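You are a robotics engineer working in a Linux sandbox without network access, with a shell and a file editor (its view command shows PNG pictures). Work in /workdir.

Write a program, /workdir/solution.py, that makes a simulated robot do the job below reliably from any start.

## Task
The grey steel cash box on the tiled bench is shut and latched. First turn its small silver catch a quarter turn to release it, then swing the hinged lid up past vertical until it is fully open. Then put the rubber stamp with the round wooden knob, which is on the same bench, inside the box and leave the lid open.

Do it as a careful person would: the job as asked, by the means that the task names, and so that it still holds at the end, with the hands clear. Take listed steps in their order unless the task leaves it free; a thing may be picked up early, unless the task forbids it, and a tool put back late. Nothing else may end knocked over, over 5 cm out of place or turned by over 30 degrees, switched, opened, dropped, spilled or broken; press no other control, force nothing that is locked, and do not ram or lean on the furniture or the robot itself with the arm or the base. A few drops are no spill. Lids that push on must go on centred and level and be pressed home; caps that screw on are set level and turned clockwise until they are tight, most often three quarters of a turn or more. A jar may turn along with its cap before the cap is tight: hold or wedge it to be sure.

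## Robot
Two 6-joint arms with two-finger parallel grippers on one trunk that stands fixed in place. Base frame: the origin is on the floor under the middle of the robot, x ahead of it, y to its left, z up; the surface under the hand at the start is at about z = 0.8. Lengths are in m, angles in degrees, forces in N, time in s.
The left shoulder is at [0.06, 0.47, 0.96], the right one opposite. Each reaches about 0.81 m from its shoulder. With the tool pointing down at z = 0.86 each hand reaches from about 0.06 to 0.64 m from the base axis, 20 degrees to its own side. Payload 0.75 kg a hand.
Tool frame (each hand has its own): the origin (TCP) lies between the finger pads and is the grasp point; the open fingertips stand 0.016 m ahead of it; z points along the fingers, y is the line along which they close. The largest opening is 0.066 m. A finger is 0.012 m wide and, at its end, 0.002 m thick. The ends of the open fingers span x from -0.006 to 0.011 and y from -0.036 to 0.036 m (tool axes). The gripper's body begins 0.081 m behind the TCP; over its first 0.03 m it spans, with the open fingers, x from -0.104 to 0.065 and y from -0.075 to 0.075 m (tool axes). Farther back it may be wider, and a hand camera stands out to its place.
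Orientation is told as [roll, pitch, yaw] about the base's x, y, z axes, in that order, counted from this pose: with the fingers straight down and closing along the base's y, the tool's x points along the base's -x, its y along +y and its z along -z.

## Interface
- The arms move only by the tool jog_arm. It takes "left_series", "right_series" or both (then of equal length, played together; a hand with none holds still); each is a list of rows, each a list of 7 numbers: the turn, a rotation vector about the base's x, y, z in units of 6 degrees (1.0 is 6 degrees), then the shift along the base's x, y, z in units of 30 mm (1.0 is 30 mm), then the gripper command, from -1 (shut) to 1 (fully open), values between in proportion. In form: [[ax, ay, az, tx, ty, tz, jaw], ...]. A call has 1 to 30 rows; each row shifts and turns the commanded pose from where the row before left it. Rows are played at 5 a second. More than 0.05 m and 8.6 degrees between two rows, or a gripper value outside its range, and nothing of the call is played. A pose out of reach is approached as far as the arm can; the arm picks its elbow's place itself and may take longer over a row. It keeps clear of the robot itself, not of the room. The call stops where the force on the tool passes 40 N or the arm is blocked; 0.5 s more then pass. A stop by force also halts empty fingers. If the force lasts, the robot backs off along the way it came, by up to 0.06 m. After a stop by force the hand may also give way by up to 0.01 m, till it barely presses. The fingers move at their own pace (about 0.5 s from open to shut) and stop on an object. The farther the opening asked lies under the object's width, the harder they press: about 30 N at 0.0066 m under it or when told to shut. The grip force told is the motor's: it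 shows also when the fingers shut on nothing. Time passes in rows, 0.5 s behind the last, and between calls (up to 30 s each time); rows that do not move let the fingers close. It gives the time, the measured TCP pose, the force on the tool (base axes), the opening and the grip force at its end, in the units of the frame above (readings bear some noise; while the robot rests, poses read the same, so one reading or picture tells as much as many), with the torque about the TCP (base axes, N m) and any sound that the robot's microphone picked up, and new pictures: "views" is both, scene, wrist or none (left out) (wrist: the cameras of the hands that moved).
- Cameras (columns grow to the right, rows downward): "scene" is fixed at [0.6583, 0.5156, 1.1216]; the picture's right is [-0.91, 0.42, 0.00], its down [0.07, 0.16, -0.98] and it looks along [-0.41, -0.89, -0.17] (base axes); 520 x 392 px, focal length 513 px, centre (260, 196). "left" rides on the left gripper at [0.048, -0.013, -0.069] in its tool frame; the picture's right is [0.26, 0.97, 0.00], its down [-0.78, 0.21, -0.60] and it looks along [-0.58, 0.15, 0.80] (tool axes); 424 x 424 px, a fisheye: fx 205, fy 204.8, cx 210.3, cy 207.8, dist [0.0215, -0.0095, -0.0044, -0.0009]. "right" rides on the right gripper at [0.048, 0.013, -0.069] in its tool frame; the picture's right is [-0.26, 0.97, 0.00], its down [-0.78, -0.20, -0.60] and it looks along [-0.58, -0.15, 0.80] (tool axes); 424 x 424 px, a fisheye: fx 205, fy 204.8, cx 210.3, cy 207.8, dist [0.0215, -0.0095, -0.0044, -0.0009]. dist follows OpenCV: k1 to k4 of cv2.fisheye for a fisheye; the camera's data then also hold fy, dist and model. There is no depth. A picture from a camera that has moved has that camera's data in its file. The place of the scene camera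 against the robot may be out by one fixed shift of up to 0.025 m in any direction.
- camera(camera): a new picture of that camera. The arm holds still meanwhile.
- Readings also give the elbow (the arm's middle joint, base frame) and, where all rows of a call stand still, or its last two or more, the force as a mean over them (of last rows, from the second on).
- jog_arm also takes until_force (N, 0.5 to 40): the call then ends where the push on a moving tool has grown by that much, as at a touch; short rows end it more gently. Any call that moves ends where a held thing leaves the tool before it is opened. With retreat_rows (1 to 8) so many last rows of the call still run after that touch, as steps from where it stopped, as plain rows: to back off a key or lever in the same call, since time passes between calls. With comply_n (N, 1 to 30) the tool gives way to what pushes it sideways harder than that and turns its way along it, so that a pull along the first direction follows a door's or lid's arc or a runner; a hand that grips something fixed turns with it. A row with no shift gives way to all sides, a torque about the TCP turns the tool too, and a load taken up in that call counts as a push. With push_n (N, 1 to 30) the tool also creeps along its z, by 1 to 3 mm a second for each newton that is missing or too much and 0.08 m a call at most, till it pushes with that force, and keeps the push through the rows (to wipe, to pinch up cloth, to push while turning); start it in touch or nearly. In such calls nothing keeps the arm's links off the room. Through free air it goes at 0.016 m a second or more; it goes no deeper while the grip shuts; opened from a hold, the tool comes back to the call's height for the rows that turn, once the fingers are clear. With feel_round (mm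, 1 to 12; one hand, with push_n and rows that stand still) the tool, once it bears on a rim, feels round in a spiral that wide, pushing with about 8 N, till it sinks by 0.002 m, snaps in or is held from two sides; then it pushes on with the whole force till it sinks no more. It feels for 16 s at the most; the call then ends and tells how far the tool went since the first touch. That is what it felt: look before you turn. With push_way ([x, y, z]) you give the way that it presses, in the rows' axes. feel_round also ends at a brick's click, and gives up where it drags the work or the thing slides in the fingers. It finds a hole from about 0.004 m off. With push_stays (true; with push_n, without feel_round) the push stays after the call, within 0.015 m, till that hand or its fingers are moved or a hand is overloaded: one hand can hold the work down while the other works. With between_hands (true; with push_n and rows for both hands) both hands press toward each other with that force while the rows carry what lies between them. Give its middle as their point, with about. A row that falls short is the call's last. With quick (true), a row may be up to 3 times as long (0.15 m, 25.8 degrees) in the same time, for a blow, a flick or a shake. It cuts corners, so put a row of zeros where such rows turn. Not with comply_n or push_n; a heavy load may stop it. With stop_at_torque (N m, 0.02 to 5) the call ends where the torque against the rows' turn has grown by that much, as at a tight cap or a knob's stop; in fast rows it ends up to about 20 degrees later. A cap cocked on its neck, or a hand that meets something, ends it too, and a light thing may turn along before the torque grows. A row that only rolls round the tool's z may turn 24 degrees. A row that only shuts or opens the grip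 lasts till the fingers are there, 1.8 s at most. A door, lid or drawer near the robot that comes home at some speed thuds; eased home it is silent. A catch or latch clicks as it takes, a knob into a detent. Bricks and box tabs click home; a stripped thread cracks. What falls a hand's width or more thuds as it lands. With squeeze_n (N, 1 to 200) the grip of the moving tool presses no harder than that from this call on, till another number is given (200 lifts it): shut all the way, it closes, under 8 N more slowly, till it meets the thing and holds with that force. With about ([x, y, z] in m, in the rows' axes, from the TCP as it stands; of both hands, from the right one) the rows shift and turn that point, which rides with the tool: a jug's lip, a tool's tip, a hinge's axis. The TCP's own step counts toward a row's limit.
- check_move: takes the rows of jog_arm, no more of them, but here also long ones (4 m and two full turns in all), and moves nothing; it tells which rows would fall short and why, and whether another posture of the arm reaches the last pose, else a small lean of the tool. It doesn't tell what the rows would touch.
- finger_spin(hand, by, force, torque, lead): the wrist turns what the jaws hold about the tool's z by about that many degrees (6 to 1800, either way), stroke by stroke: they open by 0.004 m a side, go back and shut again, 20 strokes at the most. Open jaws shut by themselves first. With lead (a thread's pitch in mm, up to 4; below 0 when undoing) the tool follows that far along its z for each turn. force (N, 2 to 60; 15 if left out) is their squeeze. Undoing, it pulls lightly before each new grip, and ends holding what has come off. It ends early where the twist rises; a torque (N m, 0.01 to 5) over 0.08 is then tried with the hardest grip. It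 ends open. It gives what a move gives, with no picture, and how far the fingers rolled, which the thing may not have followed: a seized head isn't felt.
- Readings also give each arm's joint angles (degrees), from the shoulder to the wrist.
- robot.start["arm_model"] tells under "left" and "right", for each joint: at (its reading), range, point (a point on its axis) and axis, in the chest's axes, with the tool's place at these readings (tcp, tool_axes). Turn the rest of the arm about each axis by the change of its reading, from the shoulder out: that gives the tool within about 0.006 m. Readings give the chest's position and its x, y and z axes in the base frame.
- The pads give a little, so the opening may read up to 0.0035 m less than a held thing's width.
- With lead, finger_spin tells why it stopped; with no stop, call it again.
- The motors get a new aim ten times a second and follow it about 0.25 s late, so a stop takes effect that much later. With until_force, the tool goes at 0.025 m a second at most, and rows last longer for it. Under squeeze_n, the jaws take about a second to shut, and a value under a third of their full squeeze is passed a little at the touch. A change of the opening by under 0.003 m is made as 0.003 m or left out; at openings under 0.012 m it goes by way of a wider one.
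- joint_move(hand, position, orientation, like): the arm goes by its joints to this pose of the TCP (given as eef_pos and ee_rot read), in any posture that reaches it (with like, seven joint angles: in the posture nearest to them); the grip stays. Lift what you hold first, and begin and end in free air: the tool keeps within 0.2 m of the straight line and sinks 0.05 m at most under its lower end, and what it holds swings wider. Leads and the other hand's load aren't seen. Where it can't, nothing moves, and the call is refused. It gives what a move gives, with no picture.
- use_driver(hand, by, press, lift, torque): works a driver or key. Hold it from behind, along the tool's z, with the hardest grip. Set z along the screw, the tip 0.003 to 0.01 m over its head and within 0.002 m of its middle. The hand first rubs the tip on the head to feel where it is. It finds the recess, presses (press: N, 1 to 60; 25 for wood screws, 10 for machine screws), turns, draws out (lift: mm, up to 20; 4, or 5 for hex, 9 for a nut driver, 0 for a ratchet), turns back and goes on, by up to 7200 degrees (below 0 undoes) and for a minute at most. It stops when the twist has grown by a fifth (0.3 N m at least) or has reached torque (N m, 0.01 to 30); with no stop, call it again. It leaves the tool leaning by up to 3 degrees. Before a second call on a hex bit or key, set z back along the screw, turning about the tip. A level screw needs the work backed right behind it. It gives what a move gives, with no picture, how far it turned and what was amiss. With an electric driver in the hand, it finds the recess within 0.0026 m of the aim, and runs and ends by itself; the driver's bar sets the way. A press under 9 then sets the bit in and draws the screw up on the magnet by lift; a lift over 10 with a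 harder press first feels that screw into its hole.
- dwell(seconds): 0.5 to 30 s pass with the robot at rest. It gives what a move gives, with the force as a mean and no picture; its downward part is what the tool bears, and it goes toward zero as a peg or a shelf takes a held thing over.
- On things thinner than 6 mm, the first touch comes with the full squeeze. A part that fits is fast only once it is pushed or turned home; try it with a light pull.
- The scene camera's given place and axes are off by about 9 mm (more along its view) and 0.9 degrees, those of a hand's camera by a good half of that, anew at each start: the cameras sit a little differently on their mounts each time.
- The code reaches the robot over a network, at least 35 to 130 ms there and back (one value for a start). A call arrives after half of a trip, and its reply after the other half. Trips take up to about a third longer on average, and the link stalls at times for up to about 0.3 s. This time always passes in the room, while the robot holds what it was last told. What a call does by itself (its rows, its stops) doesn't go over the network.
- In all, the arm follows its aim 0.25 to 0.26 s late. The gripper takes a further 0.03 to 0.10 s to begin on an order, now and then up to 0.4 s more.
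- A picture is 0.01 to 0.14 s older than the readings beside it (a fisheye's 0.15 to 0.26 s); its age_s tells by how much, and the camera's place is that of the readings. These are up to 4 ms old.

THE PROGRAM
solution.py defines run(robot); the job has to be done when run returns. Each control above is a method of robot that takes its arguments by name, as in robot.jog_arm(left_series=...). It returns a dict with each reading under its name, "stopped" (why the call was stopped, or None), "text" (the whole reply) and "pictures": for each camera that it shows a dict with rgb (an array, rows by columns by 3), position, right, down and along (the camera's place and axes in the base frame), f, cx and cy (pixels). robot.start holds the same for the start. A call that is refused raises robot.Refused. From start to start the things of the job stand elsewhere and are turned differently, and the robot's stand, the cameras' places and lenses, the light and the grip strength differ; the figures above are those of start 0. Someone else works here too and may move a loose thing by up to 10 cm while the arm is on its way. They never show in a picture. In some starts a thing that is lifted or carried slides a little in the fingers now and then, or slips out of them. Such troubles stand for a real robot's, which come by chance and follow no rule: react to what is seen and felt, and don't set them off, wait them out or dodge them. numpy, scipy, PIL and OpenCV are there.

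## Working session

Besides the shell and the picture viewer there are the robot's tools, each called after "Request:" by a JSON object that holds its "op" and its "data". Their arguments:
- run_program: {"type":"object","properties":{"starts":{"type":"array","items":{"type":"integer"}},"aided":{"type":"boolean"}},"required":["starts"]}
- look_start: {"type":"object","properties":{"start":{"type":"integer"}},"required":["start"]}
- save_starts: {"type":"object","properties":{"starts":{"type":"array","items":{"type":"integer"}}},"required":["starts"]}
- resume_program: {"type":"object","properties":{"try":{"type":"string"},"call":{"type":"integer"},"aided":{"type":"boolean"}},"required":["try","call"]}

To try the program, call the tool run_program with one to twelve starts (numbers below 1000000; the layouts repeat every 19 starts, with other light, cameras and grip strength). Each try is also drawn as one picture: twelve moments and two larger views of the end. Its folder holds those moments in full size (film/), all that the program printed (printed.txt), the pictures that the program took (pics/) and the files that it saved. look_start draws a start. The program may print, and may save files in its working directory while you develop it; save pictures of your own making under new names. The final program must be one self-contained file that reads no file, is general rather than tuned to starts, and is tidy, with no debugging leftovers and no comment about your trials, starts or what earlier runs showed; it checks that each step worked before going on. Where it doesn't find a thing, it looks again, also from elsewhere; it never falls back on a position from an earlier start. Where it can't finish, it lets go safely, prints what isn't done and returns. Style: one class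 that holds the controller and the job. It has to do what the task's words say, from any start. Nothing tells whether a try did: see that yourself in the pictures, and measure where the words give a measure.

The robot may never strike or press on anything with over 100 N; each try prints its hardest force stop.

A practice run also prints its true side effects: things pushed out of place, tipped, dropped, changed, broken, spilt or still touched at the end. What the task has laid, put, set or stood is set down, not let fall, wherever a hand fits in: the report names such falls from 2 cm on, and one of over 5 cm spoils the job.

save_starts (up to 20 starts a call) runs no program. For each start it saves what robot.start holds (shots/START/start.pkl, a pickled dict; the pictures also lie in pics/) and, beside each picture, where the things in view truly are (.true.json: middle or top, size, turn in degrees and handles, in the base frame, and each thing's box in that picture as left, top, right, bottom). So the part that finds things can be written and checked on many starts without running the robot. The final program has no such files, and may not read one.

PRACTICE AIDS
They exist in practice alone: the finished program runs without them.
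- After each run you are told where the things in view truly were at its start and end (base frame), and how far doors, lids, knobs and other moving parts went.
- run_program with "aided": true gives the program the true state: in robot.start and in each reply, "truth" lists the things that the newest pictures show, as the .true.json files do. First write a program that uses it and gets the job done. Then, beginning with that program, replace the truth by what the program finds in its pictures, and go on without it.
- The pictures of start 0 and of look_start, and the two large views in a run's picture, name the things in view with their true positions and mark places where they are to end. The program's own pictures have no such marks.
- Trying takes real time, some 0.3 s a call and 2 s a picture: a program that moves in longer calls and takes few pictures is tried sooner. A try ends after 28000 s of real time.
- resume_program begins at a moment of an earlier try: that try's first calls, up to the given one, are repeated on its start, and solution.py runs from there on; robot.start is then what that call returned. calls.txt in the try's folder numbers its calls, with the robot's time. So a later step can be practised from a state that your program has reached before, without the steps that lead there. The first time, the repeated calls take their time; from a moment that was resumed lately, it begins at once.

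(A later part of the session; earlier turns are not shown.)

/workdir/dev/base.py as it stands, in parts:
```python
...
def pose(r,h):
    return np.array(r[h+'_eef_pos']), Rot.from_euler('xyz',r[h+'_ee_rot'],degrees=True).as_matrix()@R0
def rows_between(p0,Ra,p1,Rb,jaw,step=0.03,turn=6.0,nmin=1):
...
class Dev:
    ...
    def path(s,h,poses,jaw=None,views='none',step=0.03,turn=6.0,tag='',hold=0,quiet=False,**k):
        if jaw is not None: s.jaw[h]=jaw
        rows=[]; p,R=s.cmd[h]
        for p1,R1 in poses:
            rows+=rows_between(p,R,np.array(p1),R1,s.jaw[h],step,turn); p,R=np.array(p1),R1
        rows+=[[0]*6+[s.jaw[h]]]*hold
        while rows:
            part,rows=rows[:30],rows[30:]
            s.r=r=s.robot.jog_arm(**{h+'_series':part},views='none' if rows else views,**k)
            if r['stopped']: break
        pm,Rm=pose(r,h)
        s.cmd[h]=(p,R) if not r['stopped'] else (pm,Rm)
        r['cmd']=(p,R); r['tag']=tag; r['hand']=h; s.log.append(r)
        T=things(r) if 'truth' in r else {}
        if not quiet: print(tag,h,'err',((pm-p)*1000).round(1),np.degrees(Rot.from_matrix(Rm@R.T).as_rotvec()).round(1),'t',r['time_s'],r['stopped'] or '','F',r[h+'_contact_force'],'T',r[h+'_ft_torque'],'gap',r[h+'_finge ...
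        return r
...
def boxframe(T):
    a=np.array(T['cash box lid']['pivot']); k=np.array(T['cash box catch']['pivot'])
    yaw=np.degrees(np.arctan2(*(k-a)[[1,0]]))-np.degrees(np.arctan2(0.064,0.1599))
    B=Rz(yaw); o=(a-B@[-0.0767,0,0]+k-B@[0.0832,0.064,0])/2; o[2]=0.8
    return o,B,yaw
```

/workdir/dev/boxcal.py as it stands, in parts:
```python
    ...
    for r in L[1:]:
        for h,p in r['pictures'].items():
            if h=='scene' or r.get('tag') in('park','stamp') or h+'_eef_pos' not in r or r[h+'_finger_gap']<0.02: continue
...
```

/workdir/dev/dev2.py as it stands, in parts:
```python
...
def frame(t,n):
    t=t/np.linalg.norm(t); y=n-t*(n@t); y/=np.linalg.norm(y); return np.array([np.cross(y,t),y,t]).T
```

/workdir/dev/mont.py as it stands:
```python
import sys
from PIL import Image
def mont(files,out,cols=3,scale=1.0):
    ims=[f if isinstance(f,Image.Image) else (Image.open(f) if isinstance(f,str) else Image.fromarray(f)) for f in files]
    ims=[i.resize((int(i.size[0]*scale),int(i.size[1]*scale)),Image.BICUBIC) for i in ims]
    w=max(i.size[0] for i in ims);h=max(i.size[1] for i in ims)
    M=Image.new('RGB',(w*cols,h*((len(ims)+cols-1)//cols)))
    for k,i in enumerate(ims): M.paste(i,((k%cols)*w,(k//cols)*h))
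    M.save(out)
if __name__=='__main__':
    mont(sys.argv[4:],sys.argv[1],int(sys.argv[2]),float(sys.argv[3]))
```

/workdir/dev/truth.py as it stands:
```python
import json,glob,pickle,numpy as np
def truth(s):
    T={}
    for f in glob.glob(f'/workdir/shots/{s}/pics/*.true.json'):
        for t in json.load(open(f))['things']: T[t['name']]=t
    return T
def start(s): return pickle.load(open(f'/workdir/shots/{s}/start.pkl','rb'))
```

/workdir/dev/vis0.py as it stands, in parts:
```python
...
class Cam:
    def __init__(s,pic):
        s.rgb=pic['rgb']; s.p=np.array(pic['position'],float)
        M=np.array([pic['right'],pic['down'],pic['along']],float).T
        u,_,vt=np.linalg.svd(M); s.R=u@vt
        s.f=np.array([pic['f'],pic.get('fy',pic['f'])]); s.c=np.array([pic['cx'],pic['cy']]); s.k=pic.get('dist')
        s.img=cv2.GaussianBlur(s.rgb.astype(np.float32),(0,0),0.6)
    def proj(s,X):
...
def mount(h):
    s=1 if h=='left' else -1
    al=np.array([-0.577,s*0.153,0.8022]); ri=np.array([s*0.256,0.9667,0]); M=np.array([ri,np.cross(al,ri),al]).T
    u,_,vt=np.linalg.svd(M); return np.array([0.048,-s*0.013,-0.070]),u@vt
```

View /workdir/pics/a.png

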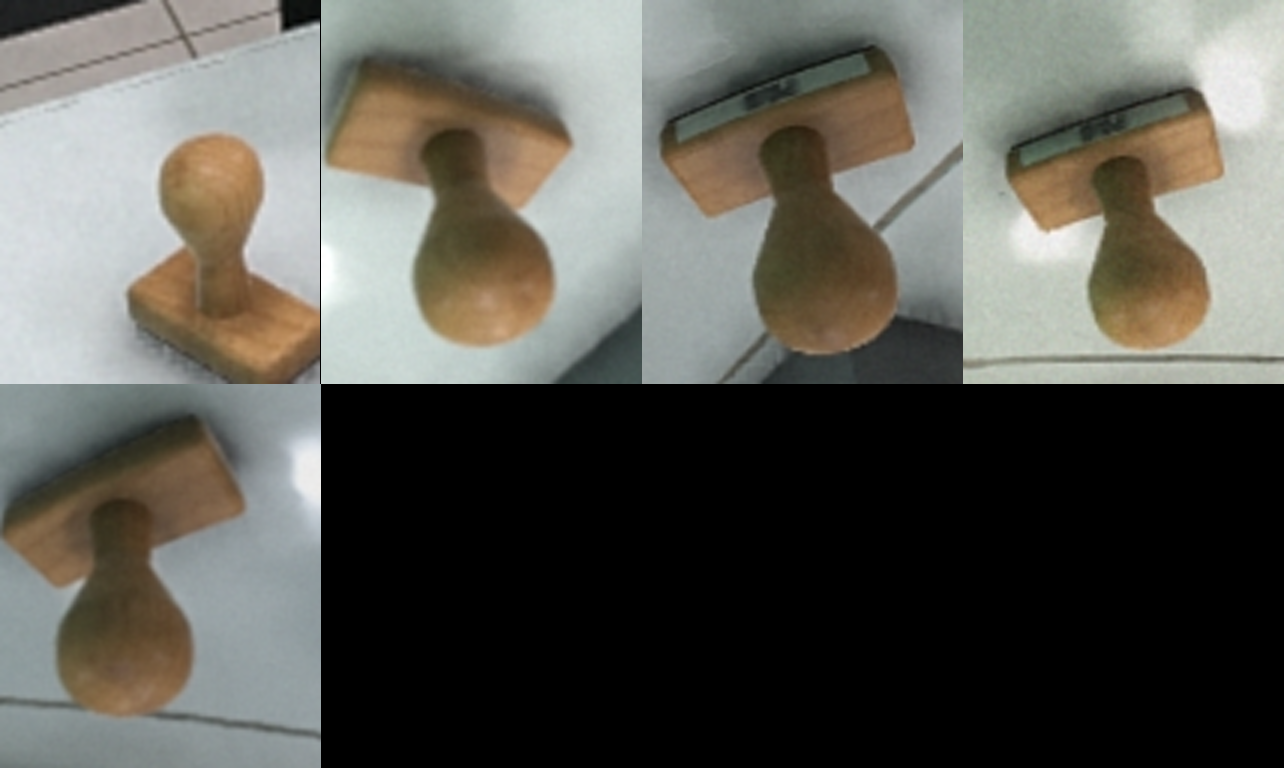

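```bash
mkdir -p /workdir/src && cd /workdir/src && cat > a_head.py <<'E'
"""Unlatch the cash box, swing its lid fully open and put the rubber stamp inside.

The hand cameras are calibrated on the robot's own fingers. The box is found by
fitting its edges and the stamp by fitting its outline, anew before each touch.
Lengths are in m and angles in degrees, except in the estimator (radians).
"""
from itertools import product
from types import SimpleNamespace

import cv2
import numpy as np
from scipy.spatial.transform import Rotation

X, Y, Z = np.eye(3)

# The workplace: the bench, the robot's platform and the goods at the bench's far side.
BENCH = 0.8
WORK_LOW, WORK_HIGH = np.array([0.2, -0.55]), np.array([0.67, 0.35])
FIXED_BLOCKS = [([-0.3, -1.0, 0.5], [1.2, 1.0, BENCH]),
                ([-0.3, -0.7, 0.5], [0.17, 0.7, 0.84]),
                ([-0.3, -0.12, 0.5], [0.08, 0.12, 1.5]),
                ([0.68, -1.0, 0.5], [1.2, 1.0, 0.95])]

# The arms. Joints: waist, shoulder, elbow, forearm roll, wrist bend, wrist roll.
SIDE = {"left": 1, "right": -1}
SHOULDER = {hand: np.array([0.06, 0.47 * side, 0.96]) for hand, side in SIDE.items()}
UPPER_ARM, FOREARM, HAND_LENGTH, ELBOW_OFFSET = 0.3059, 0.3, 0.1997, 11.3
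JOINT_LOW = np.array([-150, -95, 45, -125, 18, -165])
JOINT_HIGH = np.array([150, 64, 150, 125, 118, 165])
DEAD_BAND = np.array([0.15, 1.3, 0.45, 0.25, 0.35, 0.3])
MAX_GAP = 0.066
TIPS = np.array([0.0027, 0.0, 0.016])
POSE_SPREAD = np.array([0.0035] * 3 + [0.05] * 3)
MOUNT_SPREAD = np.array([0.005] * 3 + [0.008] * 3)
SLOT = {"left": slice(3, 9), "right": slice(9, 15)}

# The cash box in its own frame: origin under its middle, x to its front, z up.
BOX_X, BOX_Y, RIM, LID_TOP, WALL = 0.0745, 0.1, 0.063, 0.067, 0.003
TAB_X, TAB_Y = 0.0927, 0.0247
HINGE = np.array([-0.0767, 0.0, RIM])
PIVOT = np.array([0.083, 0.064, 0.0])
LID_OPEN, CATCH_OPEN = 100, 90

# The stamp in its own frame: origin under its block, z up through the knob.
KNOB = np.array([0.0, 0.0, 0.061])
KNOB_RADIUS = 0.017


def sin(deg):
    return np.sin(np.radians(deg))


def cos(deg):
    return np.cos(np.radians(deg))


def ry(deg):
    c, s = cos(deg), sin(deg)
    return np.array([[c, 0, s], [0, 1, 0], [-s, 0, c]])


def rz(deg):
    c, s = cos(deg), sin(deg)
    return np.array([[c, -s, 0], [s, c, 0], [0, 0, 1]])


def turn(vector):
    return cv2.Rodrigues(np.asarray(vector, float))[0]


def turn_between(start, end):
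    return Rotation.from_matrix(end @ start.T).as_rotvec()


def unit(vectors):
    return vectors / (np.linalg.norm(vectors, axis=-1, keepdims=True) + 1e-12)


def wrap(deg):
    return (deg + 180) % 360 - 180


def bearing(vector):
    return np.degrees(np.arctan2(vector[1], vector[0]))


def leaning(heading, lean):
    """The direction that leans from straight down toward a heading."""
    return rz(heading) @ [sin(lean), 0, -cos(lean)]


def tool_axes(aim, closing):
    """The tool's axes with the fingers along aim, closing as near as may be along closing."""
    y = unit(closing - aim * (closing @ aim))
    return np.column_stack([np.cross(y, aim), y, aim])


def forward(hand, joints):
    """The elbow, the wrist, the TCP and the tool's axes at these joint angles."""
    waist, shoulder, elbow, roll, bend, spin = joints
    lower = rz(waist) @ ry(shoulder + elbow)
    axes = lower @ rz(roll) @ ry(bend) @ rz(spin)
    at_elbow = SHOULDER[hand] + UPPER_ARM * rz(waist) @ ry(shoulder + ELBOW_OFFSET)[:, 2]
    at_wrist = at_elbow + FOREARM * lower[:, 2]
    return at_elbow, at_wrist, at_wrist + HAND_LENGTH * axes[:, 2], axes


def inverse(hand, tcp, axes):
    """The joint angles for a pose; a pose too far away gives the stretched arm."""
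    wrist = tcp - HAND_LENGTH * axes[:, 2] - SHOULDER[hand]
    fold = (wrist @ wrist - UPPER_ARM ** 2 - FOREARM ** 2) / (2 * UPPER_ARM * FOREARM)
    fold = np.degrees(np.arccos(np.clip(fold, -1, 1)))
    slope = (bearing([wrist[2], np.hypot(*wrist[:2])])
             - bearing([UPPER_ARM + FOREARM * cos(fold), FOREARM * sin(fold)]))
    rest = (rz(bearing(wrist)) @ ry(slope + fold)).T @ axes
    return np.array([bearing(wrist), slope - ELBOW_OFFSET, fold + ELBOW_OFFSET, bearing(rest[:, 2]),
                     np.degrees(np.arccos(np.clip(rest[2, 2], -1, 1))),
                     bearing([-rest[2, 0], rest[2, 1]])])


def finger_section(gap, depth):
    """The corners of a finger's cross-section, so far behind its tip (tool frame)."""
    xs = -0.0021 - 0.362 * depth, 0.0076 + 0.203 * depth
    ys = gap / 2 + 0.1 * depth, gap / 2 + 0.002 + 0.432 * min(depth, 0.05)
    return np.array([[x, y, TIPS[2] - depth] for x in xs for y in ys])


def hand_spheres(gap, with_tips=True):
    """Spheres (x, y, z, radius) that fill the gripper, in the tool frame."""
    spheres = [[x, y, -0.097, 0.019] for x in (-0.014, 0.014) for y in np.linspace(-0.06, 0.06, 6)]
    spheres += [[0.047, y, z, 0.02] for y in (-0.015, 0.015) for z in (-0.08, -0.1)]
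    spheres += [[x, 0, z, 0.027] for x in (-0.05, -0.08) for z in (-0.105, -0.135)]
    spheres += [[0, 0, z, 0.04] for z in (-0.135, -0.165, -0.2)]
    for depth in (0.002, 0.009, 0.018, 0.029, 0.042, 0.057, 0.075)[0 if with_tips else 5:]:
        corners = finger_section(gap, depth)
        (x0, y0, z), (x1, y1, _) = corners[0], corners[3]
        radius = (y1 - y0) / 2 + 0.001
        spheres += [[x, side * (y0 + y1) / 2, z, radius]
                    for x in np.linspace(x0 + radius, x1 - radius, 3) for side in (1, -1)]
    return np.array(spheres)


def block(low, high, axes=np.eye(3), origin=np.zeros(3)):
    """A cuboid as its middle, axes and half sizes."""
    low, high = np.array(low, float), np.array(high, float)
    return origin + axes @ (low + high) / 2, axes, (high - low) / 2


def block_corners(cuboid):
    middle, axes, half = cuboid
    return middle + (np.array(list(product((-1, 1), repeat=3))) * half) @ axes.T


def box_blocks(lid, catch):
    """The parts of the box in its own frame, with lid and catch at these angles."""
    back, front, swing = HINGE[0] + BOX_X, BOX_X - HINGE[0], ry(-lid)
    parts = {
        "body": block([-BOX_X, -BOX_Y, 0], [BOX_X, BOX_Y, RIM if lid else LID_TOP]),
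        "tab": block([front, -TAB_Y, 0], [TAB_X - HINGE[0], TAB_Y, LID_TOP - RIM], swing, HINGE),
        "tongue": block([-0.027, -0.0048, 0.068], [0.0085, 0.0048, 0.071], rz(catch), PIVOT),
        "wing": block([-0.0146, -0.0018, 0.071], [0.0078, 0.0018, 0.0843], rz(catch), PIVOT),
        "bracket": block([-0.0085, -0.008, 0.045], [0.007, 0.008, 0.06], origin=PIVOT)}
    if lid:
        parts["lid"] = block([-back, -BOX_Y, 0], [front, BOX_Y, LID_TOP - RIM], swing, HINGE)
    return parts


def edge_samples(cuboid, spacing):
    """Points along a cuboid's edges, with the edges' directions; thin sides are left out."""
    middle, axes, half = cuboid
    points, directions = [], []
    for axis, a, b in product(range(3), (-1, 1), (-1, 1)):
        count = int(2 * half[axis] / spacing)
        local = np.tile(np.roll([0.0, a, b], axis), (count, 1))
        local[:, axis] = (2 * np.arange(count) + 1) / max(count, 1) - 1
        points.append(middle + (local * half) @ axes.T)
        directions.append(np.tile(axes[:, axis], (count, 1)))
    return np.concatenate(points), np.concatenate(directions)


def in_sight(points, eye, cuboids):
    """Which of the points no cuboid hides from the eye."""
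    seen = np.ones(len(points), bool)
    for middle, axes, half in cuboids:
        start, way = (points - middle) @ axes, (eye - points) @ axes + 1e-12
        near, far = (-half + 1e-4 - start) / way, (half - 1e-4 - start) / way
        seen &= np.minimum(near, far).max(1).clip(0) >= np.maximum(near, far).min(1).clip(None, 1)
    return seen


def stamp_hulls():
    """Point sets whose convex hulls make up the stamp: block, neck and knob."""
    def rings(profile):
        return np.array([[r * cos(a), r * sin(a), z] for z, r in profile for a in range(0, 360, 24)])
    ball = [(KNOB[2] + KNOB_RADIUS * sin(a), KNOB_RADIUS * cos(a)) for a in range(-30, 91, 20)]
    return [block_corners(block([-0.031, -0.016, 0.004], [0.031, 0.016, 0.018])),
            rings([(0.018, 0.0075), (0.036, 0.0075)]), rings([(0.036, 0.0075)] + ball)]


STAMP_HULLS = stamp_hulls()
STAMP_POINTS = np.concatenate(STAMP_HULLS + [STAMP_HULLS[0][::2] * [1, 1, 0]])
STAMP_RESTS = [np.eye(3), ry(90) @ rz(90), ry(108)]


def project(lens, points):
    """Fisheye pixels of points in the camera's frame."""
    radius = np.hypot(points[..., 0], points[..., 1]) + 1e-12
    angle = np.arctan2(radius, points[..., 2])
    bent = angle * np.polyval(lens.bend, np.minimum(angle, 1.4) ** 2)
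    return points[..., :2] * (bent / radius)[..., None] * lens.focus + lens.centre


def pixel_rays(lens, shape):
    """The direction of each pixel in the camera's frame."""
    flat = (np.dstack(np.meshgrid(np.arange(shape[1]), np.arange(shape[0]))) - lens.centre) / lens.focus
    angles = np.linspace(0, 1.4, 200)
    angle = np.interp(np.linalg.norm(flat, axis=2), angles * np.polyval(lens.bend, angles ** 2), angles)
    return np.dstack([unit(flat) * np.sin(angle)[..., None], np.cos(angle)])


def sample(image, pixels, outside=0):
    pixels = pixels.astype(np.float32)
    return cv2.remap(image, pixels[..., 0], pixels[..., 1], cv2.INTER_LINEAR, borderValue=outside)


def fill_hull(image, pixels):
    cv2.fillConvexPoly(image, cv2.convexHull(np.round(pixels * 16).astype(np.int32)), 1, shift=4)


def grow(mask, pixels):
    shape = cv2.getStructuringElement(cv2.MORPH_ELLIPSE, (2 * pixels + 1,) * 2)
    return cv2.dilate(mask.astype(np.uint8), shape) > 0


def peaks_of(scores, count, apart):
    """Row and column of the highest positive peaks of a score map."""
    tops = np.argwhere((scores == cv2.dilate(scores, np.ones((apart, apart)))) & (scores > 0))
    return tops[np.argsort(-scores[tuple(tops.T)])[:count]]


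def match_edges(view, hidden, points, directions, reach):
    """For model edge points (camera frame): the picture's edge nearby, its normal and its weight."""
    pixels = project(view.lens, points)
    along = unit(project(view.lens, points + 1e-4 * directions) - pixels)
    normal = along[:, ::-1] * [1, -1]
    lines = pixels[:, None] + np.arange(-reach - 2, reach + 3)[:, None] * normal[:, None]
    profile = sum(sample(view.colour, lines + k * along[:, None]) for k in (-1.3, 0, 1.3)) / 3
    slope = np.linalg.norm(profile[:, 2:] - profile[:, :-2], axis=2) / 3.46
    before, here, after = slope[:, :-2], slope[:, 1:-1], slope[:, 2:]
    offset = np.arange(-reach, reach + 1) + np.clip(
        0.5 * (before - after) / np.minimum(before - 2 * here + after, -1e-6), -0.5, 0.5)
    covered = sample(hidden, lines[:, 2:-2], 1) > 0
    strength = np.where((here >= before) & (here > after) & ~covered, here, 0)
    appeal = np.minimum(strength, 0.04 + 0.2 * strength) * np.exp(-(offset / (0.9 * reach)) ** 2)
    best = np.arange(len(points)), appeal.argmax(1)
    return SimpleNamespace(pixels=pixels + offset[best][:, None] * normal, normal=normal, miss=offset[best],
                           weight=np.clip(strength[best] / 0.025, 0, 1) ** 2 * ~covered[:, reach],
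                           seen=~covered[:, reach])


def fit_edges(view, hidden, place, start, mean, cov, reaches, noise):
    """Fit a model to a picture's edges, under a prior.

    place(x) gives the model's edge points and directions in the camera's frame. The result holds
    the parameters, and the picture's own information about them as a quadratic form.
    """
    x, prior = start.copy(), np.linalg.inv(cov)
    for reach in reaches:
        match = match_edges(view, hidden, *place(x), reach)

        def misses(at):
            return ((project(view.lens, place(at)[0]) - match.pixels) * match.normal).sum(1)

        miss = misses(x)
        jacobian = np.column_stack([(misses(x + 1e-6 * d) - miss) / 1e-6 for d in np.eye(len(x))])
        step = np.zeros(len(x))
        for _ in range(4):
            weight = match.weight / (1 + ((miss + jacobian @ step) / (0.25 * reach)) ** 2) / noise ** 2
            info, pull = jacobian.T @ (jacobian * weight[:, None]), -jacobian.T @ (weight * miss)
            step = np.linalg.solve(info + prior, pull + prior @ (mean - x))
        x += step
    return SimpleNamespace(x=x, info=info, pull=pull - info @ step)


def edge_support(view, hidden, points, directions):
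    """How many model edge points lie on an edge of the picture, and how many are in view."""
    match = match_edges(view, hidden, points, directions, 3)
    return (match.weight * np.exp(-(match.miss / 1.5) ** 4)).sum(), match.seen.sum()
E
cat > b_see.py <<'E'


class CashBoxJob:
    """The controller of both arms and the job that they do."""

    def __init__(self, robot):
        self.robot = robot
        self.now = robot.start
        self.gap = {hand: min(self.now[hand + "_finger_gap"], MAX_GAP) for hand in SIDE}
        self.lag = {hand: np.zeros(6) for hand in SIDE}
        self.load = {hand: np.zeros((0, 4)) for hand in SIDE}
        self.mount = {hand: (np.zeros(6), np.diag(MOUNT_SPREAD ** 2)) for hand in SIDE}
        self.last_posture = {hand: self.joints(hand) for hand in SIDE}
        # The estimate: the box's x, y and yaw, then each tool's true shift and turn from its readings.
        self.state = np.zeros(15)
        self.cov = np.diag(np.concatenate([[1, 1, 1], POSE_SPREAD, POSE_SPREAD]) ** 2)
        self.box_known = False
        self.lid = self.catch = 0
        self.stamp = None
        self.random = np.random.default_rng(0)

    # ---------------------------------------------------------------- where things are

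    def reading(self, hand):
        """The TCP and the tool's axes as the motors tell them."""
        axes = Rotation.from_euler("xyz", self.now[hand + "_ee_rot"], degrees=True).as_matrix()
        return np.array(self.now[hand + "_eef_pos"]), axes @ np.diag([-1.0, 1.0, -1.0])

    def joints(self, hand):
        return inverse(hand, *self.reading(hand))

    def corrected(self, hand, tcp, axes):
        error = self.state[SLOT[hand]]
        return tcp + error[:3], turn(error[3:]) @ axes

    def pose(self, hand):
        """The TCP and the tool's axes as they truly are, by the estimate."""
        return self.corrected(hand, *self.reading(hand))

    def joints_for(self, hand, tcp, axes):
        error = self.state[SLOT[hand]]
        return inverse(hand, tcp - error[:3], turn(-error[3:]) @ axes)

    def box_frame(self, place=None):
        x, y, yaw = self.state[:3] if place is None else place
        return np.array([x, y, BENCH]), rz(np.degrees(yaw))

    def on_box(self, point):
        origin, axes = self.box_frame()
        return origin + axes @ point

    # ---------------------------------------------------------------- cameras

    def mounting(self, hand, error=None):
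        """The camera's place and axes in the tool frame."""
        error, side = self.mount[hand][0] if error is None else error, SIDE[hand]
        axes = tool_axes(unit(np.array([-0.577, 0.153 * side, 0.8022])), np.array([-0.775, 0.205 * side, -0.597]))
        return np.array([0.048, -0.013 * side, -0.07]) + error[:3], turn(error[3:]) @ axes

    def camera(self, view, error=None):
        """The camera's place and axes in the base frame."""
        error = self.state[SLOT[view.hand]] if error is None else error
        tool = turn(error[3:]) @ view.axes
        return view.tcp + error[:3] + tool @ view.mount[0], tool @ view.mount[1]

    def pixels_of(self, view, points):
        eye, axes = self.camera(view)
        return project(view.lens, (points - eye) @ axes)

    def ground_of(self, view, height):
        """Where each pixel's ray meets the level so high above the bench."""
        eye, axes = self.camera(view)
        rays = view.rays @ axes.T
        return eye + rays * ((BENCH + height - eye[2]) / np.minimum(rays[..., 2:], -1e-3))

    def calibrate(self, view):
        """Refine the camera's mounting from the edges of the fingers in its picture."""
        points, directions = [], []
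        for corner, depths in ((3, np.linspace(0.002, 0.03, 12)), (0, np.linspace(0.003, 0.05, 12))):
            line = np.array([finger_section(view.gap, depth)[corner] for depth in depths])
            points += list(line)
            directions += [unit(line[-1] - line[0])] * len(line)
        points += [[x, view.gap / 2, TIPS[2]] for x in np.linspace(0.001, 0.0045, 4)]
        directions += [X] * 4
        points, directions = (np.concatenate([a, np.multiply(a, [1, -1, 1])]) for a in (points, directions))

        def place(error):
            eye, axes = self.mounting(view.hand, error)
            return (points - eye) @ axes, directions @ axes

        # With all that is lighter than the fingers made equal, only their outline is left.
        outline = SimpleNamespace(lens=view.lens, colour=np.minimum(view.colour.max(2), 0.6)[..., None].repeat(3, 2))
        free = np.zeros(view.colour.shape[:2], np.float32)
        mean, cov = self.mount[view.hand]
        starts = [mean] + list(self.random.multivariate_normal(mean, cov, 6))
        fits = [fit_edges(outline, free, place, x, mean, cov, (24, 14, 8, 4, 3, 3), 0.8) for x in starts]
        support = [edge_support(outline, free, *place(fit.x))[0] for fit in fits]
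        if max(support) > 0.7 * len(points):
            fit = fits[int(np.argmax(support))]
            self.mount[view.hand] = fit.x, np.linalg.inv(np.linalg.inv(cov) + fit.info)

    def read_picture(self, hand, calibrate=False):
        """Prepare the hand's newest picture: even out the light, mask the fingers, mark what is wooden."""
        picture = self.now["pictures"][hand]
        lens = SimpleNamespace(focus=np.array([picture["f"], picture["fy"]]), bend=[*picture["dist"][::-1], 1],
                               centre=np.array([picture["cx"], picture["cy"]]))
        rgb = cv2.GaussianBlur(picture["rgb"].astype(np.float32), (0, 0), 0.7)
        tcp, axes = self.reading(hand)
        view = SimpleNamespace(hand=hand, tcp=tcp, axes=axes, lens=lens, rays=pixel_rays(lens, rgb.shape),
                               gap=self.now[hand + "_finger_gap"], mount=self.mounting(hand))
        self.age_estimate(hand)

        in_lens = view.rays[..., 2] > cos(57.5)
        ground = self.ground_of(view, 0)[..., :2]
        on_bench = in_lens & (ground > WORK_LOW - [0, 0.1]).all(2) & (ground < WORK_HIGH + 0.1).all(2)
        colours = rgb[on_bench if on_bench.sum() > 3000 else in_lens]
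        brightness = colours.min(1)
        low, high = np.percentile(brightness, [80, 94])
        view.colour = rgb / np.median(colours[(brightness >= low) & (brightness <= high)], 0).clip(40)

        if calibrate:
            self.calibrate(view)
            view.mount = self.mounting(hand)
        hidden = (~in_lens).astype(np.uint8)
        hidden[[0, -1]] = hidden[:, [0, -1]] = 1
        depths = np.linspace(0, 0.08, 17)
        for side, near, far in [(side, *pair) for side in (1, -1) for pair in zip(depths, depths[1:])]:
            piece = np.concatenate([finger_section(view.gap, near), finger_section(view.gap, far)])
            piece[[2, 3, 6, 7], 0] += 0.006 * (near > 0.04)
            fill_hull(hidden, project(lens, (piece * [1, side, 1] - view.mount[0]) @ view.mount[1]))
        view.hidden = grow(hidden, 3)

        red, green, blue = np.moveaxis(cv2.GaussianBlur(view.colour, (0, 0), 0.8), 2, 0)
        warmth = (red - blue) / (red + green + blue + 0.15)
        view.wood = (warmth > 0.115) & (green > blue) & (green > 0.4 * red) & ~view.hidden
        view.hidden_from_box = (view.hidden | grow(view.wood, 3)).astype(np.float32)
        return view

    def age_estimate(self, hand):
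        """The tool's error changes with the arm's posture: forget it as far as the arm has moved."""
        posture = self.joints(hand)
        change = np.linalg.norm(wrap(posture - self.last_posture[hand]) * [1, 1, 1, 1, 1, 0.25]) + 4
        self.last_posture[hand] = posture
        keep, spread = np.ones(15), np.zeros(15)
        keep[SLOT[hand]], spread[SLOT[hand]] = np.exp(-0.5 * (change / 90) ** 2), POSE_SPREAD
        self.state = self.state * keep
        self.cov = self.cov * np.outer(keep, keep) + np.diag(spread ** 2 * (1 - keep ** 2))

    # ---------------------------------------------------------------- seeing the box

    def box_edges(self, view, x, parts, names):
        """A function that puts the visible edges of the named parts into the camera's frame."""
        spacing = {"body": 0.006, "lid": 0.008, "tab": 0.0045, "tongue": 0.0031, "wing": 0.0031}
        points, directions = map(np.concatenate, zip(*[edge_samples(parts[n], spacing[n]) for n in names]))
        origin, axes = self.box_frame(x[:3])
        seen = in_sight(points, (self.camera(view, x[3:])[0] - origin) @ axes, parts.values())
        tab_middle, tab_axes, tab_half = parts["tab"]
        on_tab = (points - tab_middle) @ tab_axes
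        seen &= (abs(on_tab + tab_half * X) > [1e-4, TAB_Y, 0.0021]).any(1)
        points, directions = points[seen], directions[seen]

        def place(at):
            (origin, axes), (eye, camera) = self.box_frame(at[:3]), self.camera(view, at[3:])
            return (points @ axes.T + origin - eye) @ camera, directions @ axes.T @ camera

        return place

    def support(self, view, x, names, lid=None, catch=None):
        """The share of the named parts' visible edges that the picture bears out, and their number."""
        parts = box_blocks(self.lid if lid is None else lid, self.catch if catch is None else catch)
        points, directions = self.box_edges(view, x, parts, names)(x)
        hits, count = edge_support(view, view.hidden_from_box, points, directions) if len(points) else (0, 0)
        return hits / (count + 2), count

    def box_guesses(self, view):
        """Places (x, y, yaw) where something grey fills the box's outline at its foot and its top."""
        cell = 0.004
        xs, ys = (np.arange(low - 0.12, high + 0.12, cell) for low, high in zip(WORK_LOW, WORK_HIGH))
        grid = np.dstack(np.meshgrid(xs, ys, [BENCH], indexing="ij"))
        brightness = view.colour.mean(2)
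        grey = np.clip((0.88 - brightness) / 0.08, 0, 2) * (np.ptp(view.colour, axis=2) < 0.3 * brightness + 0.04) - 1
        grey[view.hidden_from_box > 0] = 0
        filled = np.minimum(*[sample(grey, self.pixels_of(view, grid + Z * z)) for z in (0.004, RIM - 0.004)])
        filled[grid[..., 0] < WORK_LOW[0]] = -1
        span = np.arange(-40, 41) * cell
        offsets = np.dstack(np.meshgrid(span, span, [0], indexing="ij"))
        yaws, scores = np.arange(0, 180, 6), []
        for yaw in yaws:
            beyond = (abs(offsets @ rz(yaw))[..., :2] - [BOX_X, BOX_Y]).max(2)
            inside, ring = beyond < 0, (beyond > 0) & (beyond < 0.025)
            kernel = (inside / inside.sum() - ring / ring.sum()).astype(np.float32)
            scores.append(cv2.filter2D(filled, -1, kernel, borderType=cv2.BORDER_CONSTANT))
        guesses = []
        for rank, (i, j) in enumerate(peaks_of(np.max(scores, 0) - 0.5, 4, 9)):
            yaw = yaws[np.argmax(scores, 0)[i, j]]
            guesses += [[xs[i], ys[j], np.radians(yaw + more)] for more in ((0, 90, 12, -12) if rank == 0 else (0,))]
        return guesses

    def fit_box(self, view, start, reaches):
        """Fit the box to a picture from a first guess, which binds its place only loosely."""
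        names = ["body", "tab"] + ["lid"] * bool(self.lid)
        slot, parts = SLOT[view.hand], box_blocks(self.lid, self.catch)
        mean, cov = np.concatenate([start[:3], self.state[slot]]), np.diag([0.03 ** 2] * 2 + [0.3 ** 2] * 7)
        cov[3:, 3:] = self.cov[slot, slot]
        fit = SimpleNamespace(x=np.array(start, float))
        for stage in (reaches, (3, 3)):
            place = self.box_edges(view, fit.x, parts, names)
            fit = fit_edges(view, view.hidden_from_box, place, fit.x, mean, cov, stage, 2.0)
        fit.share, fit.count = self.support(view, fit.x, names)
        fit.score = fit.share * min(1, fit.count / 90) - 0.004 * (fit.x - mean) @ np.linalg.solve(cov, fit.x - mean)
        return fit

    def front_evidence(self, view, x):
        """How well tab and catch, and the lid if it is open, show at the side taken for the front."""
        groups = [["tab"], ["tongue", "wing"]] + [["lid"]] * bool(self.lid)
        return sum(self.support(view, x, names)[0] for names in groups)

    def search_box(self, view):
        """Search the whole picture for the box, and tell its front from its back."""
        error = self.state[SLOT[view.hand]]
        fits = [self.fit_box(view, np.concatenate([guess, error]), (14, 10, 7, 4))
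                for guess in self.box_guesses(view) for guess in (guess, np.add(guess, np.pi * Z))]
        best = max(fits, key=lambda fit: fit.score, default=None)
        if best is None or best.score < 0.55:
            return None
        both = [best, self.fit_box(view, best.x + np.pi * np.eye(9)[2], (5,))]
        evidence = [self.front_evidence(view, fit.x) for fit in both]
        return both[int(np.argmax(evidence))] if abs(evidence[0] - evidence[1]) > 0.3 else None

    def see_box(self, view):
        """Find the box in a picture and update the estimate; tells whether it was found."""
        used = np.r_[0:3, SLOT[view.hand]]
        fit = None
        if self.box_known:
            mean = self.state[used]
            tries = self.random.multivariate_normal(mean, self.cov[np.ix_(used, used)], 4)
            fits = [self.fit_box(view, mean, (5,))] + [self.fit_box(view, x, (12, 8, 5)) for x in [mean, *tries]]
            fit = max(fits, key=lambda f: f.score)
        if fit is None or fit.score < 0.7:
            other = self.search_box(view)
            if other is not None and (fit is None or other.score > fit.score + 0.05):
                fit = other
        if fit is None or fit.score < 0.55:
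            return False
        fit.x[2] = self.state[2] + np.radians(wrap(np.degrees(fit.x[2] - self.state[2])))
        if not self.box_known or not self.fuse(fit, used, 25):
            self.state[:3] = fit.x[:3]
            self.loosen_box(0.1, 60)
            self.fuse(fit, used, np.inf)
        self.box_known = True
        return True

    def fuse(self, fit, used, limit):
        """Merge a fit into the estimate, unless the two disagree by more than the limit."""
        prior = np.linalg.inv(self.cov)
        info, pull, off = prior.copy(), np.zeros(15), fit.x - self.state[used]
        info[np.ix_(used, used)] += fit.info
        pull[used] = fit.pull + fit.info @ off
        step = np.linalg.solve(info, pull)
        rest = step[used] - off
        if step @ prior @ step + rest @ fit.info @ rest - 2 * fit.pull @ rest > limit:
            return False
        self.state, self.cov = self.state + step, np.linalg.inv(info)
        self.cov = (self.cov + self.cov.T) / 2
        return True

    def loosen_box(self, shift, angle):
        self.cov[:3, :3] += np.diag([shift, shift, np.radians(angle)]) ** 2

    # ---------------------------------------------------------------- seeing the stamp

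    @staticmethod
    def stamp_frame(x, y, yaw, rest):
        """The frame of a stamp that rests on the bench with its middle over (x, y)."""
        axes = rz(yaw) @ STAMP_RESTS[rest]
        middle = axes @ KNOB * 0.6
        return np.array([x - middle[0], y - middle[1], BENCH - (STAMP_POINTS @ axes[2]).min()]), axes

    def stamp_score(self, view, place, rest):
        """How much of the stamp's outline is filled with wood, less the wood just outside it."""
        origin, axes = self.stamp_frame(*place, rest)
        hulls = [self.pixels_of(view, origin + hull @ axes.T) for hull in STAMP_HULLS]
        every = np.concatenate(hulls)
        rim = max(2, int(0.1 * np.ptp(every, axis=0).max()))
        low, high = every.min(0).astype(int) - rim - 1, every.max(0).astype(int) + rim + 2
        if rim > 40 or (low < -60).any() or (high > np.array(view.wood.shape[::-1]) + 60).any():
            return -1
        low = low.clip(0)
        window = np.s_[low[1]:max(high[1], 0), low[0]:max(high[0], 0)]
        wood, free = view.wood[window], ~view.hidden[window]
        if not wood.any():
            return 0
        outline = np.zeros(wood.shape, np.uint8)
        for hull in hulls:
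            fill_hull(outline, hull - low)
        inside = outline > 0
        ring = grow(outline, rim) & ~inside
        shown = max((inside & free).sum(), 0.7 * inside.sum(), 40)
        return ((wood & inside).sum() - (wood & ring).sum()) / shown

    def see_stamp(self, view):
        """Find the stamp on the bench, standing or lying; tells whether it was found."""
        cell = 0.003
        grid = np.dstack(np.meshgrid(*[np.arange(a, b, cell) for a, b in zip(WORK_LOW - 0.03, WORK_HIGH)],
                                     [BENCH + 0.035], indexing="ij"))
        wood = sample(view.wood.astype(np.float32), self.pixels_of(view, grid))
        spots = cv2.GaussianBlur(wood, (0, 0), 6) - 1.5 * cv2.GaussianBlur(wood, (0, 0), 16)
        eye, found = self.camera(view)[0], []
        for spot in peaks_of(spots - 0.05, 3, 15):
            ray = grid[tuple(spot)] - eye
            for rest, height in enumerate((0.04, 0.018, 0.025)):
                x, y, _ = eye + ray * (BENCH + height - eye[2]) / ray[2]
                place = max((np.array([x, y, yaw]) for yaw in range(0, 360 if rest else 180, 30)),
                            key=lambda p: self.stamp_score(view, p, rest))
                score, size = self.stamp_score(view, place, rest), 0.008
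                while size > 0.0004:
                    nearby = [place + side * size * d for d in np.diag([1, 1, 2500]) for side in (1, -1)]
                    scores = [self.stamp_score(view, p, rest) for p in nearby]
                    if max(scores) > score:
                        score, place = max(scores), nearby[int(np.argmax(scores))]
                    else:
                        size /= 2
                if place[0] < WORK_HIGH[0]:
                    found.append((score - 0.06 * bool(rest), rest, place))
        score, rest, place = max(found, key=lambda f: f[0], default=(0, 0, None))
        if score < 0.5:
            return False
        origin, axes = self.stamp_frame(*place, rest)
        self.stamp = SimpleNamespace(origin=origin, axes=axes, upright=rest == 0, score=score)
        return True
E
cat > /workdir/dev/tv.py <<'E'
import sys,glob,pickle,time,types; sys.path.insert(0,'/workdir/dev')
import numpy as np, cv2
from mont import mont
from base import boxframe,things
from truth import truth,start
src=''.join(open(f).read() for f in sorted(glob.glob('/workdir/src/[a-y]_*.py')))
S=types.ModuleType('S'); exec(compile(src,'/workdir/solution.py','exec'),S.__dict__)
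def job(r): return S.CashBoxJob(types.SimpleNamespace(start=r))
def overlay(J,v,scale=1.5,box=True,rgb=None):
    im=cv2.resize((np.clip(v.colour*200,0,255)).astype(np.uint8),None,fx=scale,fy=scale,interpolation=cv2.INTER_CUBIC)
    def pts(uv,c):
        for u in (uv+.5)*scale-.5: cv2.circle(im,tuple(np.round(u*16).astype(int).clip(-1e5,1e5).astype(int).tolist()),12,c,-1,cv2.LINE_AA,4)
    if box and J.box_known:
        x=J.state[np.r_[0:3,S.SLOT[v.hand]]]; parts=S.box_blocks(J.lid,J.catch)
        pts(S.project(v.lens,J.box_edges(v,x,parts,[n for n in parts if n!='bracket'])(x)[0]),(255,0,0))
    if J.stamp is not None:
        for hl in S.STAMP_HULLS: cv2.polylines(im,[cv2.convexHull(((J.pixels_of(v,J.stamp.origin+hl@J.stamp.axes.T)+.5)*scale).astype(np.int32))],True,(0,0,255),1)
    m=cv2.resize(v.hidden_from_box.astype(np.uint8),im.shape[1::-1],interpolation=cv2.INTER_NEAREST); cv2.drawContours(im,cv2.findContours(m,cv2.RETR_LIST,cv2.CHAIN_APPROX_NONE)[0],-1,(0,255,0),1)
    return im
E
cat > /workdir/dev/t1.py <<'E'
from tv import *
P,E=pickle.load(open('/workdir/dev/fingercal.pkl','rb'))
ims=[]
for s in range(19):
    d=start(s); T=truth(s); o,B,yaw=boxframe(T)
    for h in S.SIDE:
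        J=job(d); t=time.time(); v=J.read_picture(h,True); e=J.mount[h][0]-E[(s,h)]; t1=time.time()
        ok=J.see_box(v); t2=time.time(); st=J.see_stamp(v)
        print(s,h[0],(e[:3]*1000).round(1),np.degrees(e[3:]).round(1),'box',ok and (((J.state[:2]-o[:2])*1000).round(),round(S.wrap(np.degrees(J.state[2])-yaw)),round(J.support(v,J.state[np.r_[0:3,S.SLOT[h]]],['body','tab'])[0],2)),'stamp',st and (((J.stamp.origin-T['rubber stamp']['centre'])[:2]*1000).round(),J.stamp.upright,round(J.stamp.score,2)),np.round([t1-t,t2-t1,time.time()-t2],1))
        if s in(0,1,2,3): ims.append(overlay(J,v,1.1))
mont(ims,'/workdir/pics/a.png',4,1)
E
cd /workdir/dev && python t1.py | sed 's/np.float64//g; s/array//g; s/np.float32//g'
```

```text
0 l [-0.4  0.1  0.6] [ 0.1  0.2 -0. ] box (([42., 23.]), -88, (0.63)) stamp False [0.1 0.2 0.1]
0 r [-0.4  0.3  1.6] [ 0.  -0.   0.3] box False stamp (([-16., -13.]), True, (0.76)) [0.1 0.2 0.1]
1 l [-0.3  0.3  0.6] [0.2 0.1 0.1] box (([-54.,  39.]), 0, (0.6)) stamp False [0.1 0.2 0.1]
1 r [-0.2  0.2  1.1] [0.  0.1 0.2] box (([-45.,  13.]), -179, (0.62)) stamp (([12., 11.]), True, (0.72)) [0.1 0.2 0.1]
2 l [-0.3  0.3  0.8] [0.2 0.1 0. ] box False stamp False [0.1 0.2 0.1]
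2 r [-0.6  0.4  1.1] [0.1 0.3 0.3] box False stamp (([-9., -2.]), True, (0.73)) [0.1 0.2 0.1]
3 l [-0.2 -0.2  0.9] [-0.1  0.  -0. ] box (([ 4., 32.]), -88, (0.61)) stamp (([27.,  0.]), True, (0.75)) [0.1 0.2 0.1]
3 r [-0.4 -0.3  0.6] [-0.2  0.4 -0.1] box (([-21., -48.]), 91, (0.7)) stamp (([ 7., -7.]), True, (0.79)) [0.1 0.2 0.1]
4 l [-0.4  0.1  1.7] [ 0.2 -0.1 -0.1] box False stamp False [0.1 0.2 0. ]
4 r [-0.3 -0.1  1.5] [-0.  -0.   0.1] box False stamp (([288., 136.]), False, (0.65)) [0.1 0.3 0.1]
5 l [-0.3 -0.6  1.7] [-0.1 -0.2 -0.4] box False stamp False [0.1 0.2 0. ]
5 r [-0.4  0.4  1.1] [0.1 0.  0.2] box False stamp False [0.1 0.2 0.1]
6 l [-0.   0.2  1.5] [ 0.3 -0.3 -0.1] box False stamp (([-15.,  20.]), True, (0.56)) [0.1 0.2 0. ]
6 r [-0.3  0.2  1.3] [0.  0.1 0.1] box False stamp (([-3., 21.]), True, (0.66)) [0.1 0.1 0.1]
7 l [-0.6  0.2  1. ] [0.2 0.3 0. ] box False stamp False [0.1 0.2 0. ]
7 r [-0.3  0.4  1.3] [0.2 0.  0.3] box False stamp (([-23.,   5.]), True, (0.72)) [0.1 0.2 0.1]
8 l [-0.3 -0.1  1. ] [-0.   0.1 -0. ] box False stamp False [0.1 0.3 0. ]
8 r [-0.  -0.3  0.8] [-0.2  0.  -0.1] box False stamp (([-3., -7.]), True, (0.78)) [0.1 0.2 0.1]
9 l [-0.5 -0.1  0.8] [ 0.1  0.2 -0.1] box False stamp False [0.1 0.2 0. ]
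9 r [-0.   0.1  1. ] [-0.  -0.1  0.1] box (([-41., -67.]), -1, (0.65)) stamp (([-34.,   2.]), True, (0.8)) [0.1 0.2 0.1]
10 l [-0.3 -0.2  1.3] [-0.1 -0.1 -0. ] box False stamp False [0.1 0.2 0.1]
10 r [-0.4  0.3  1. ] [0.1 0.2 0.2] box False stamp (([  9., -18.]), True, (0.73)) [0.1 0.2 0.1]
11 l [-0.1  0.   1. ] [ 0.1 -0.1 -0.1] box False stamp False [0.1 0.3 0. ]
11 r [-0.2 -0.1  1.1] [-0.1  0.1  0. ] box (([ 12., -41.]), 86, (0.6)) stamp False [0.1 0.3 0.1]
12 l [-0.4 -0.2  0.8] [-0.   0.2 -0.1] box (([-56.,  16.]), -88, (0.63)) stamp False [0.1 0.2 0.1]
12 r [-0.2 -0.   1.5] [-0.  -0.   0.1] box False stamp (([ -3., -26.]), True, (0.76)) [0.1 0.2 0.2]
13 l [-0.2 -0.4  1.1] [-0.1  0.1 -0.2] box False stamp False [0.1 0.2 0.1]
13 r [-0.3 -0.2  1.1] [-0.2  0.1  0. ] box False stamp (([ 16., -18.]), True, (0.76)) [0.1 0.2 0.1]
14 l [-0.6 -0.2  0.8] [ 0.1  0.4 -0.2] box False stamp False [0.1 0.2 0. ]
14 r [-0.3  0.3  0.9] [-0.  -0.   0.3] box False stamp (([7., 6.]), True, (0.77)) [0.1 0.2 0.1]
15 l [-0.4  0.   0.6] [-0.   0.2 -0. ] box False stamp (([-13.,   5.]), True, (0.63)) [0.1 0.2 0.1]
15 r [-0.2  0.3  2. ] [ 0.2 -0.1  0.1] box (([7., 1.]), 0, (0.91)) stamp (([339.,  32.]), True, (0.69)) [0.1 0.2 0.1]
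16 l [-0.3 -0.1  1. ] [ 0.   0.1 -0.1] box (([-10.,  19.]), 0, (0.63)) stamp False [0.1 0.2 0. ]
16 r [-0.3  0.   0.9] [-0.1  0.1  0.1] box False stamp (([-0., -2.]), True, (0.73)) [0.1 0.2 0.1]
17 l [-0.3 -0.1  0.9] [-0.   0.1 -0.1] box False stamp False [0.1 0.2 0. ]
17 r [-0.5  0.1  1.5] [0.1 0.1 0.1] box False stamp (([  7., -12.]), True, (0.73)) [0.1 0.2 0.1]
18 l [-0.3  0.1  1.2] [ 0.2 -0.  -0.1] box False stamp False [0.1 0.2 0. ]
18 r [-0.4 -0.   1.4] [-0.   0.1  0.1] box (([ -5., -27.]), 81, (0.58)) stamp (([-19.,  44.]), True, (0.74)) [0.1 0.2 0.1]
```

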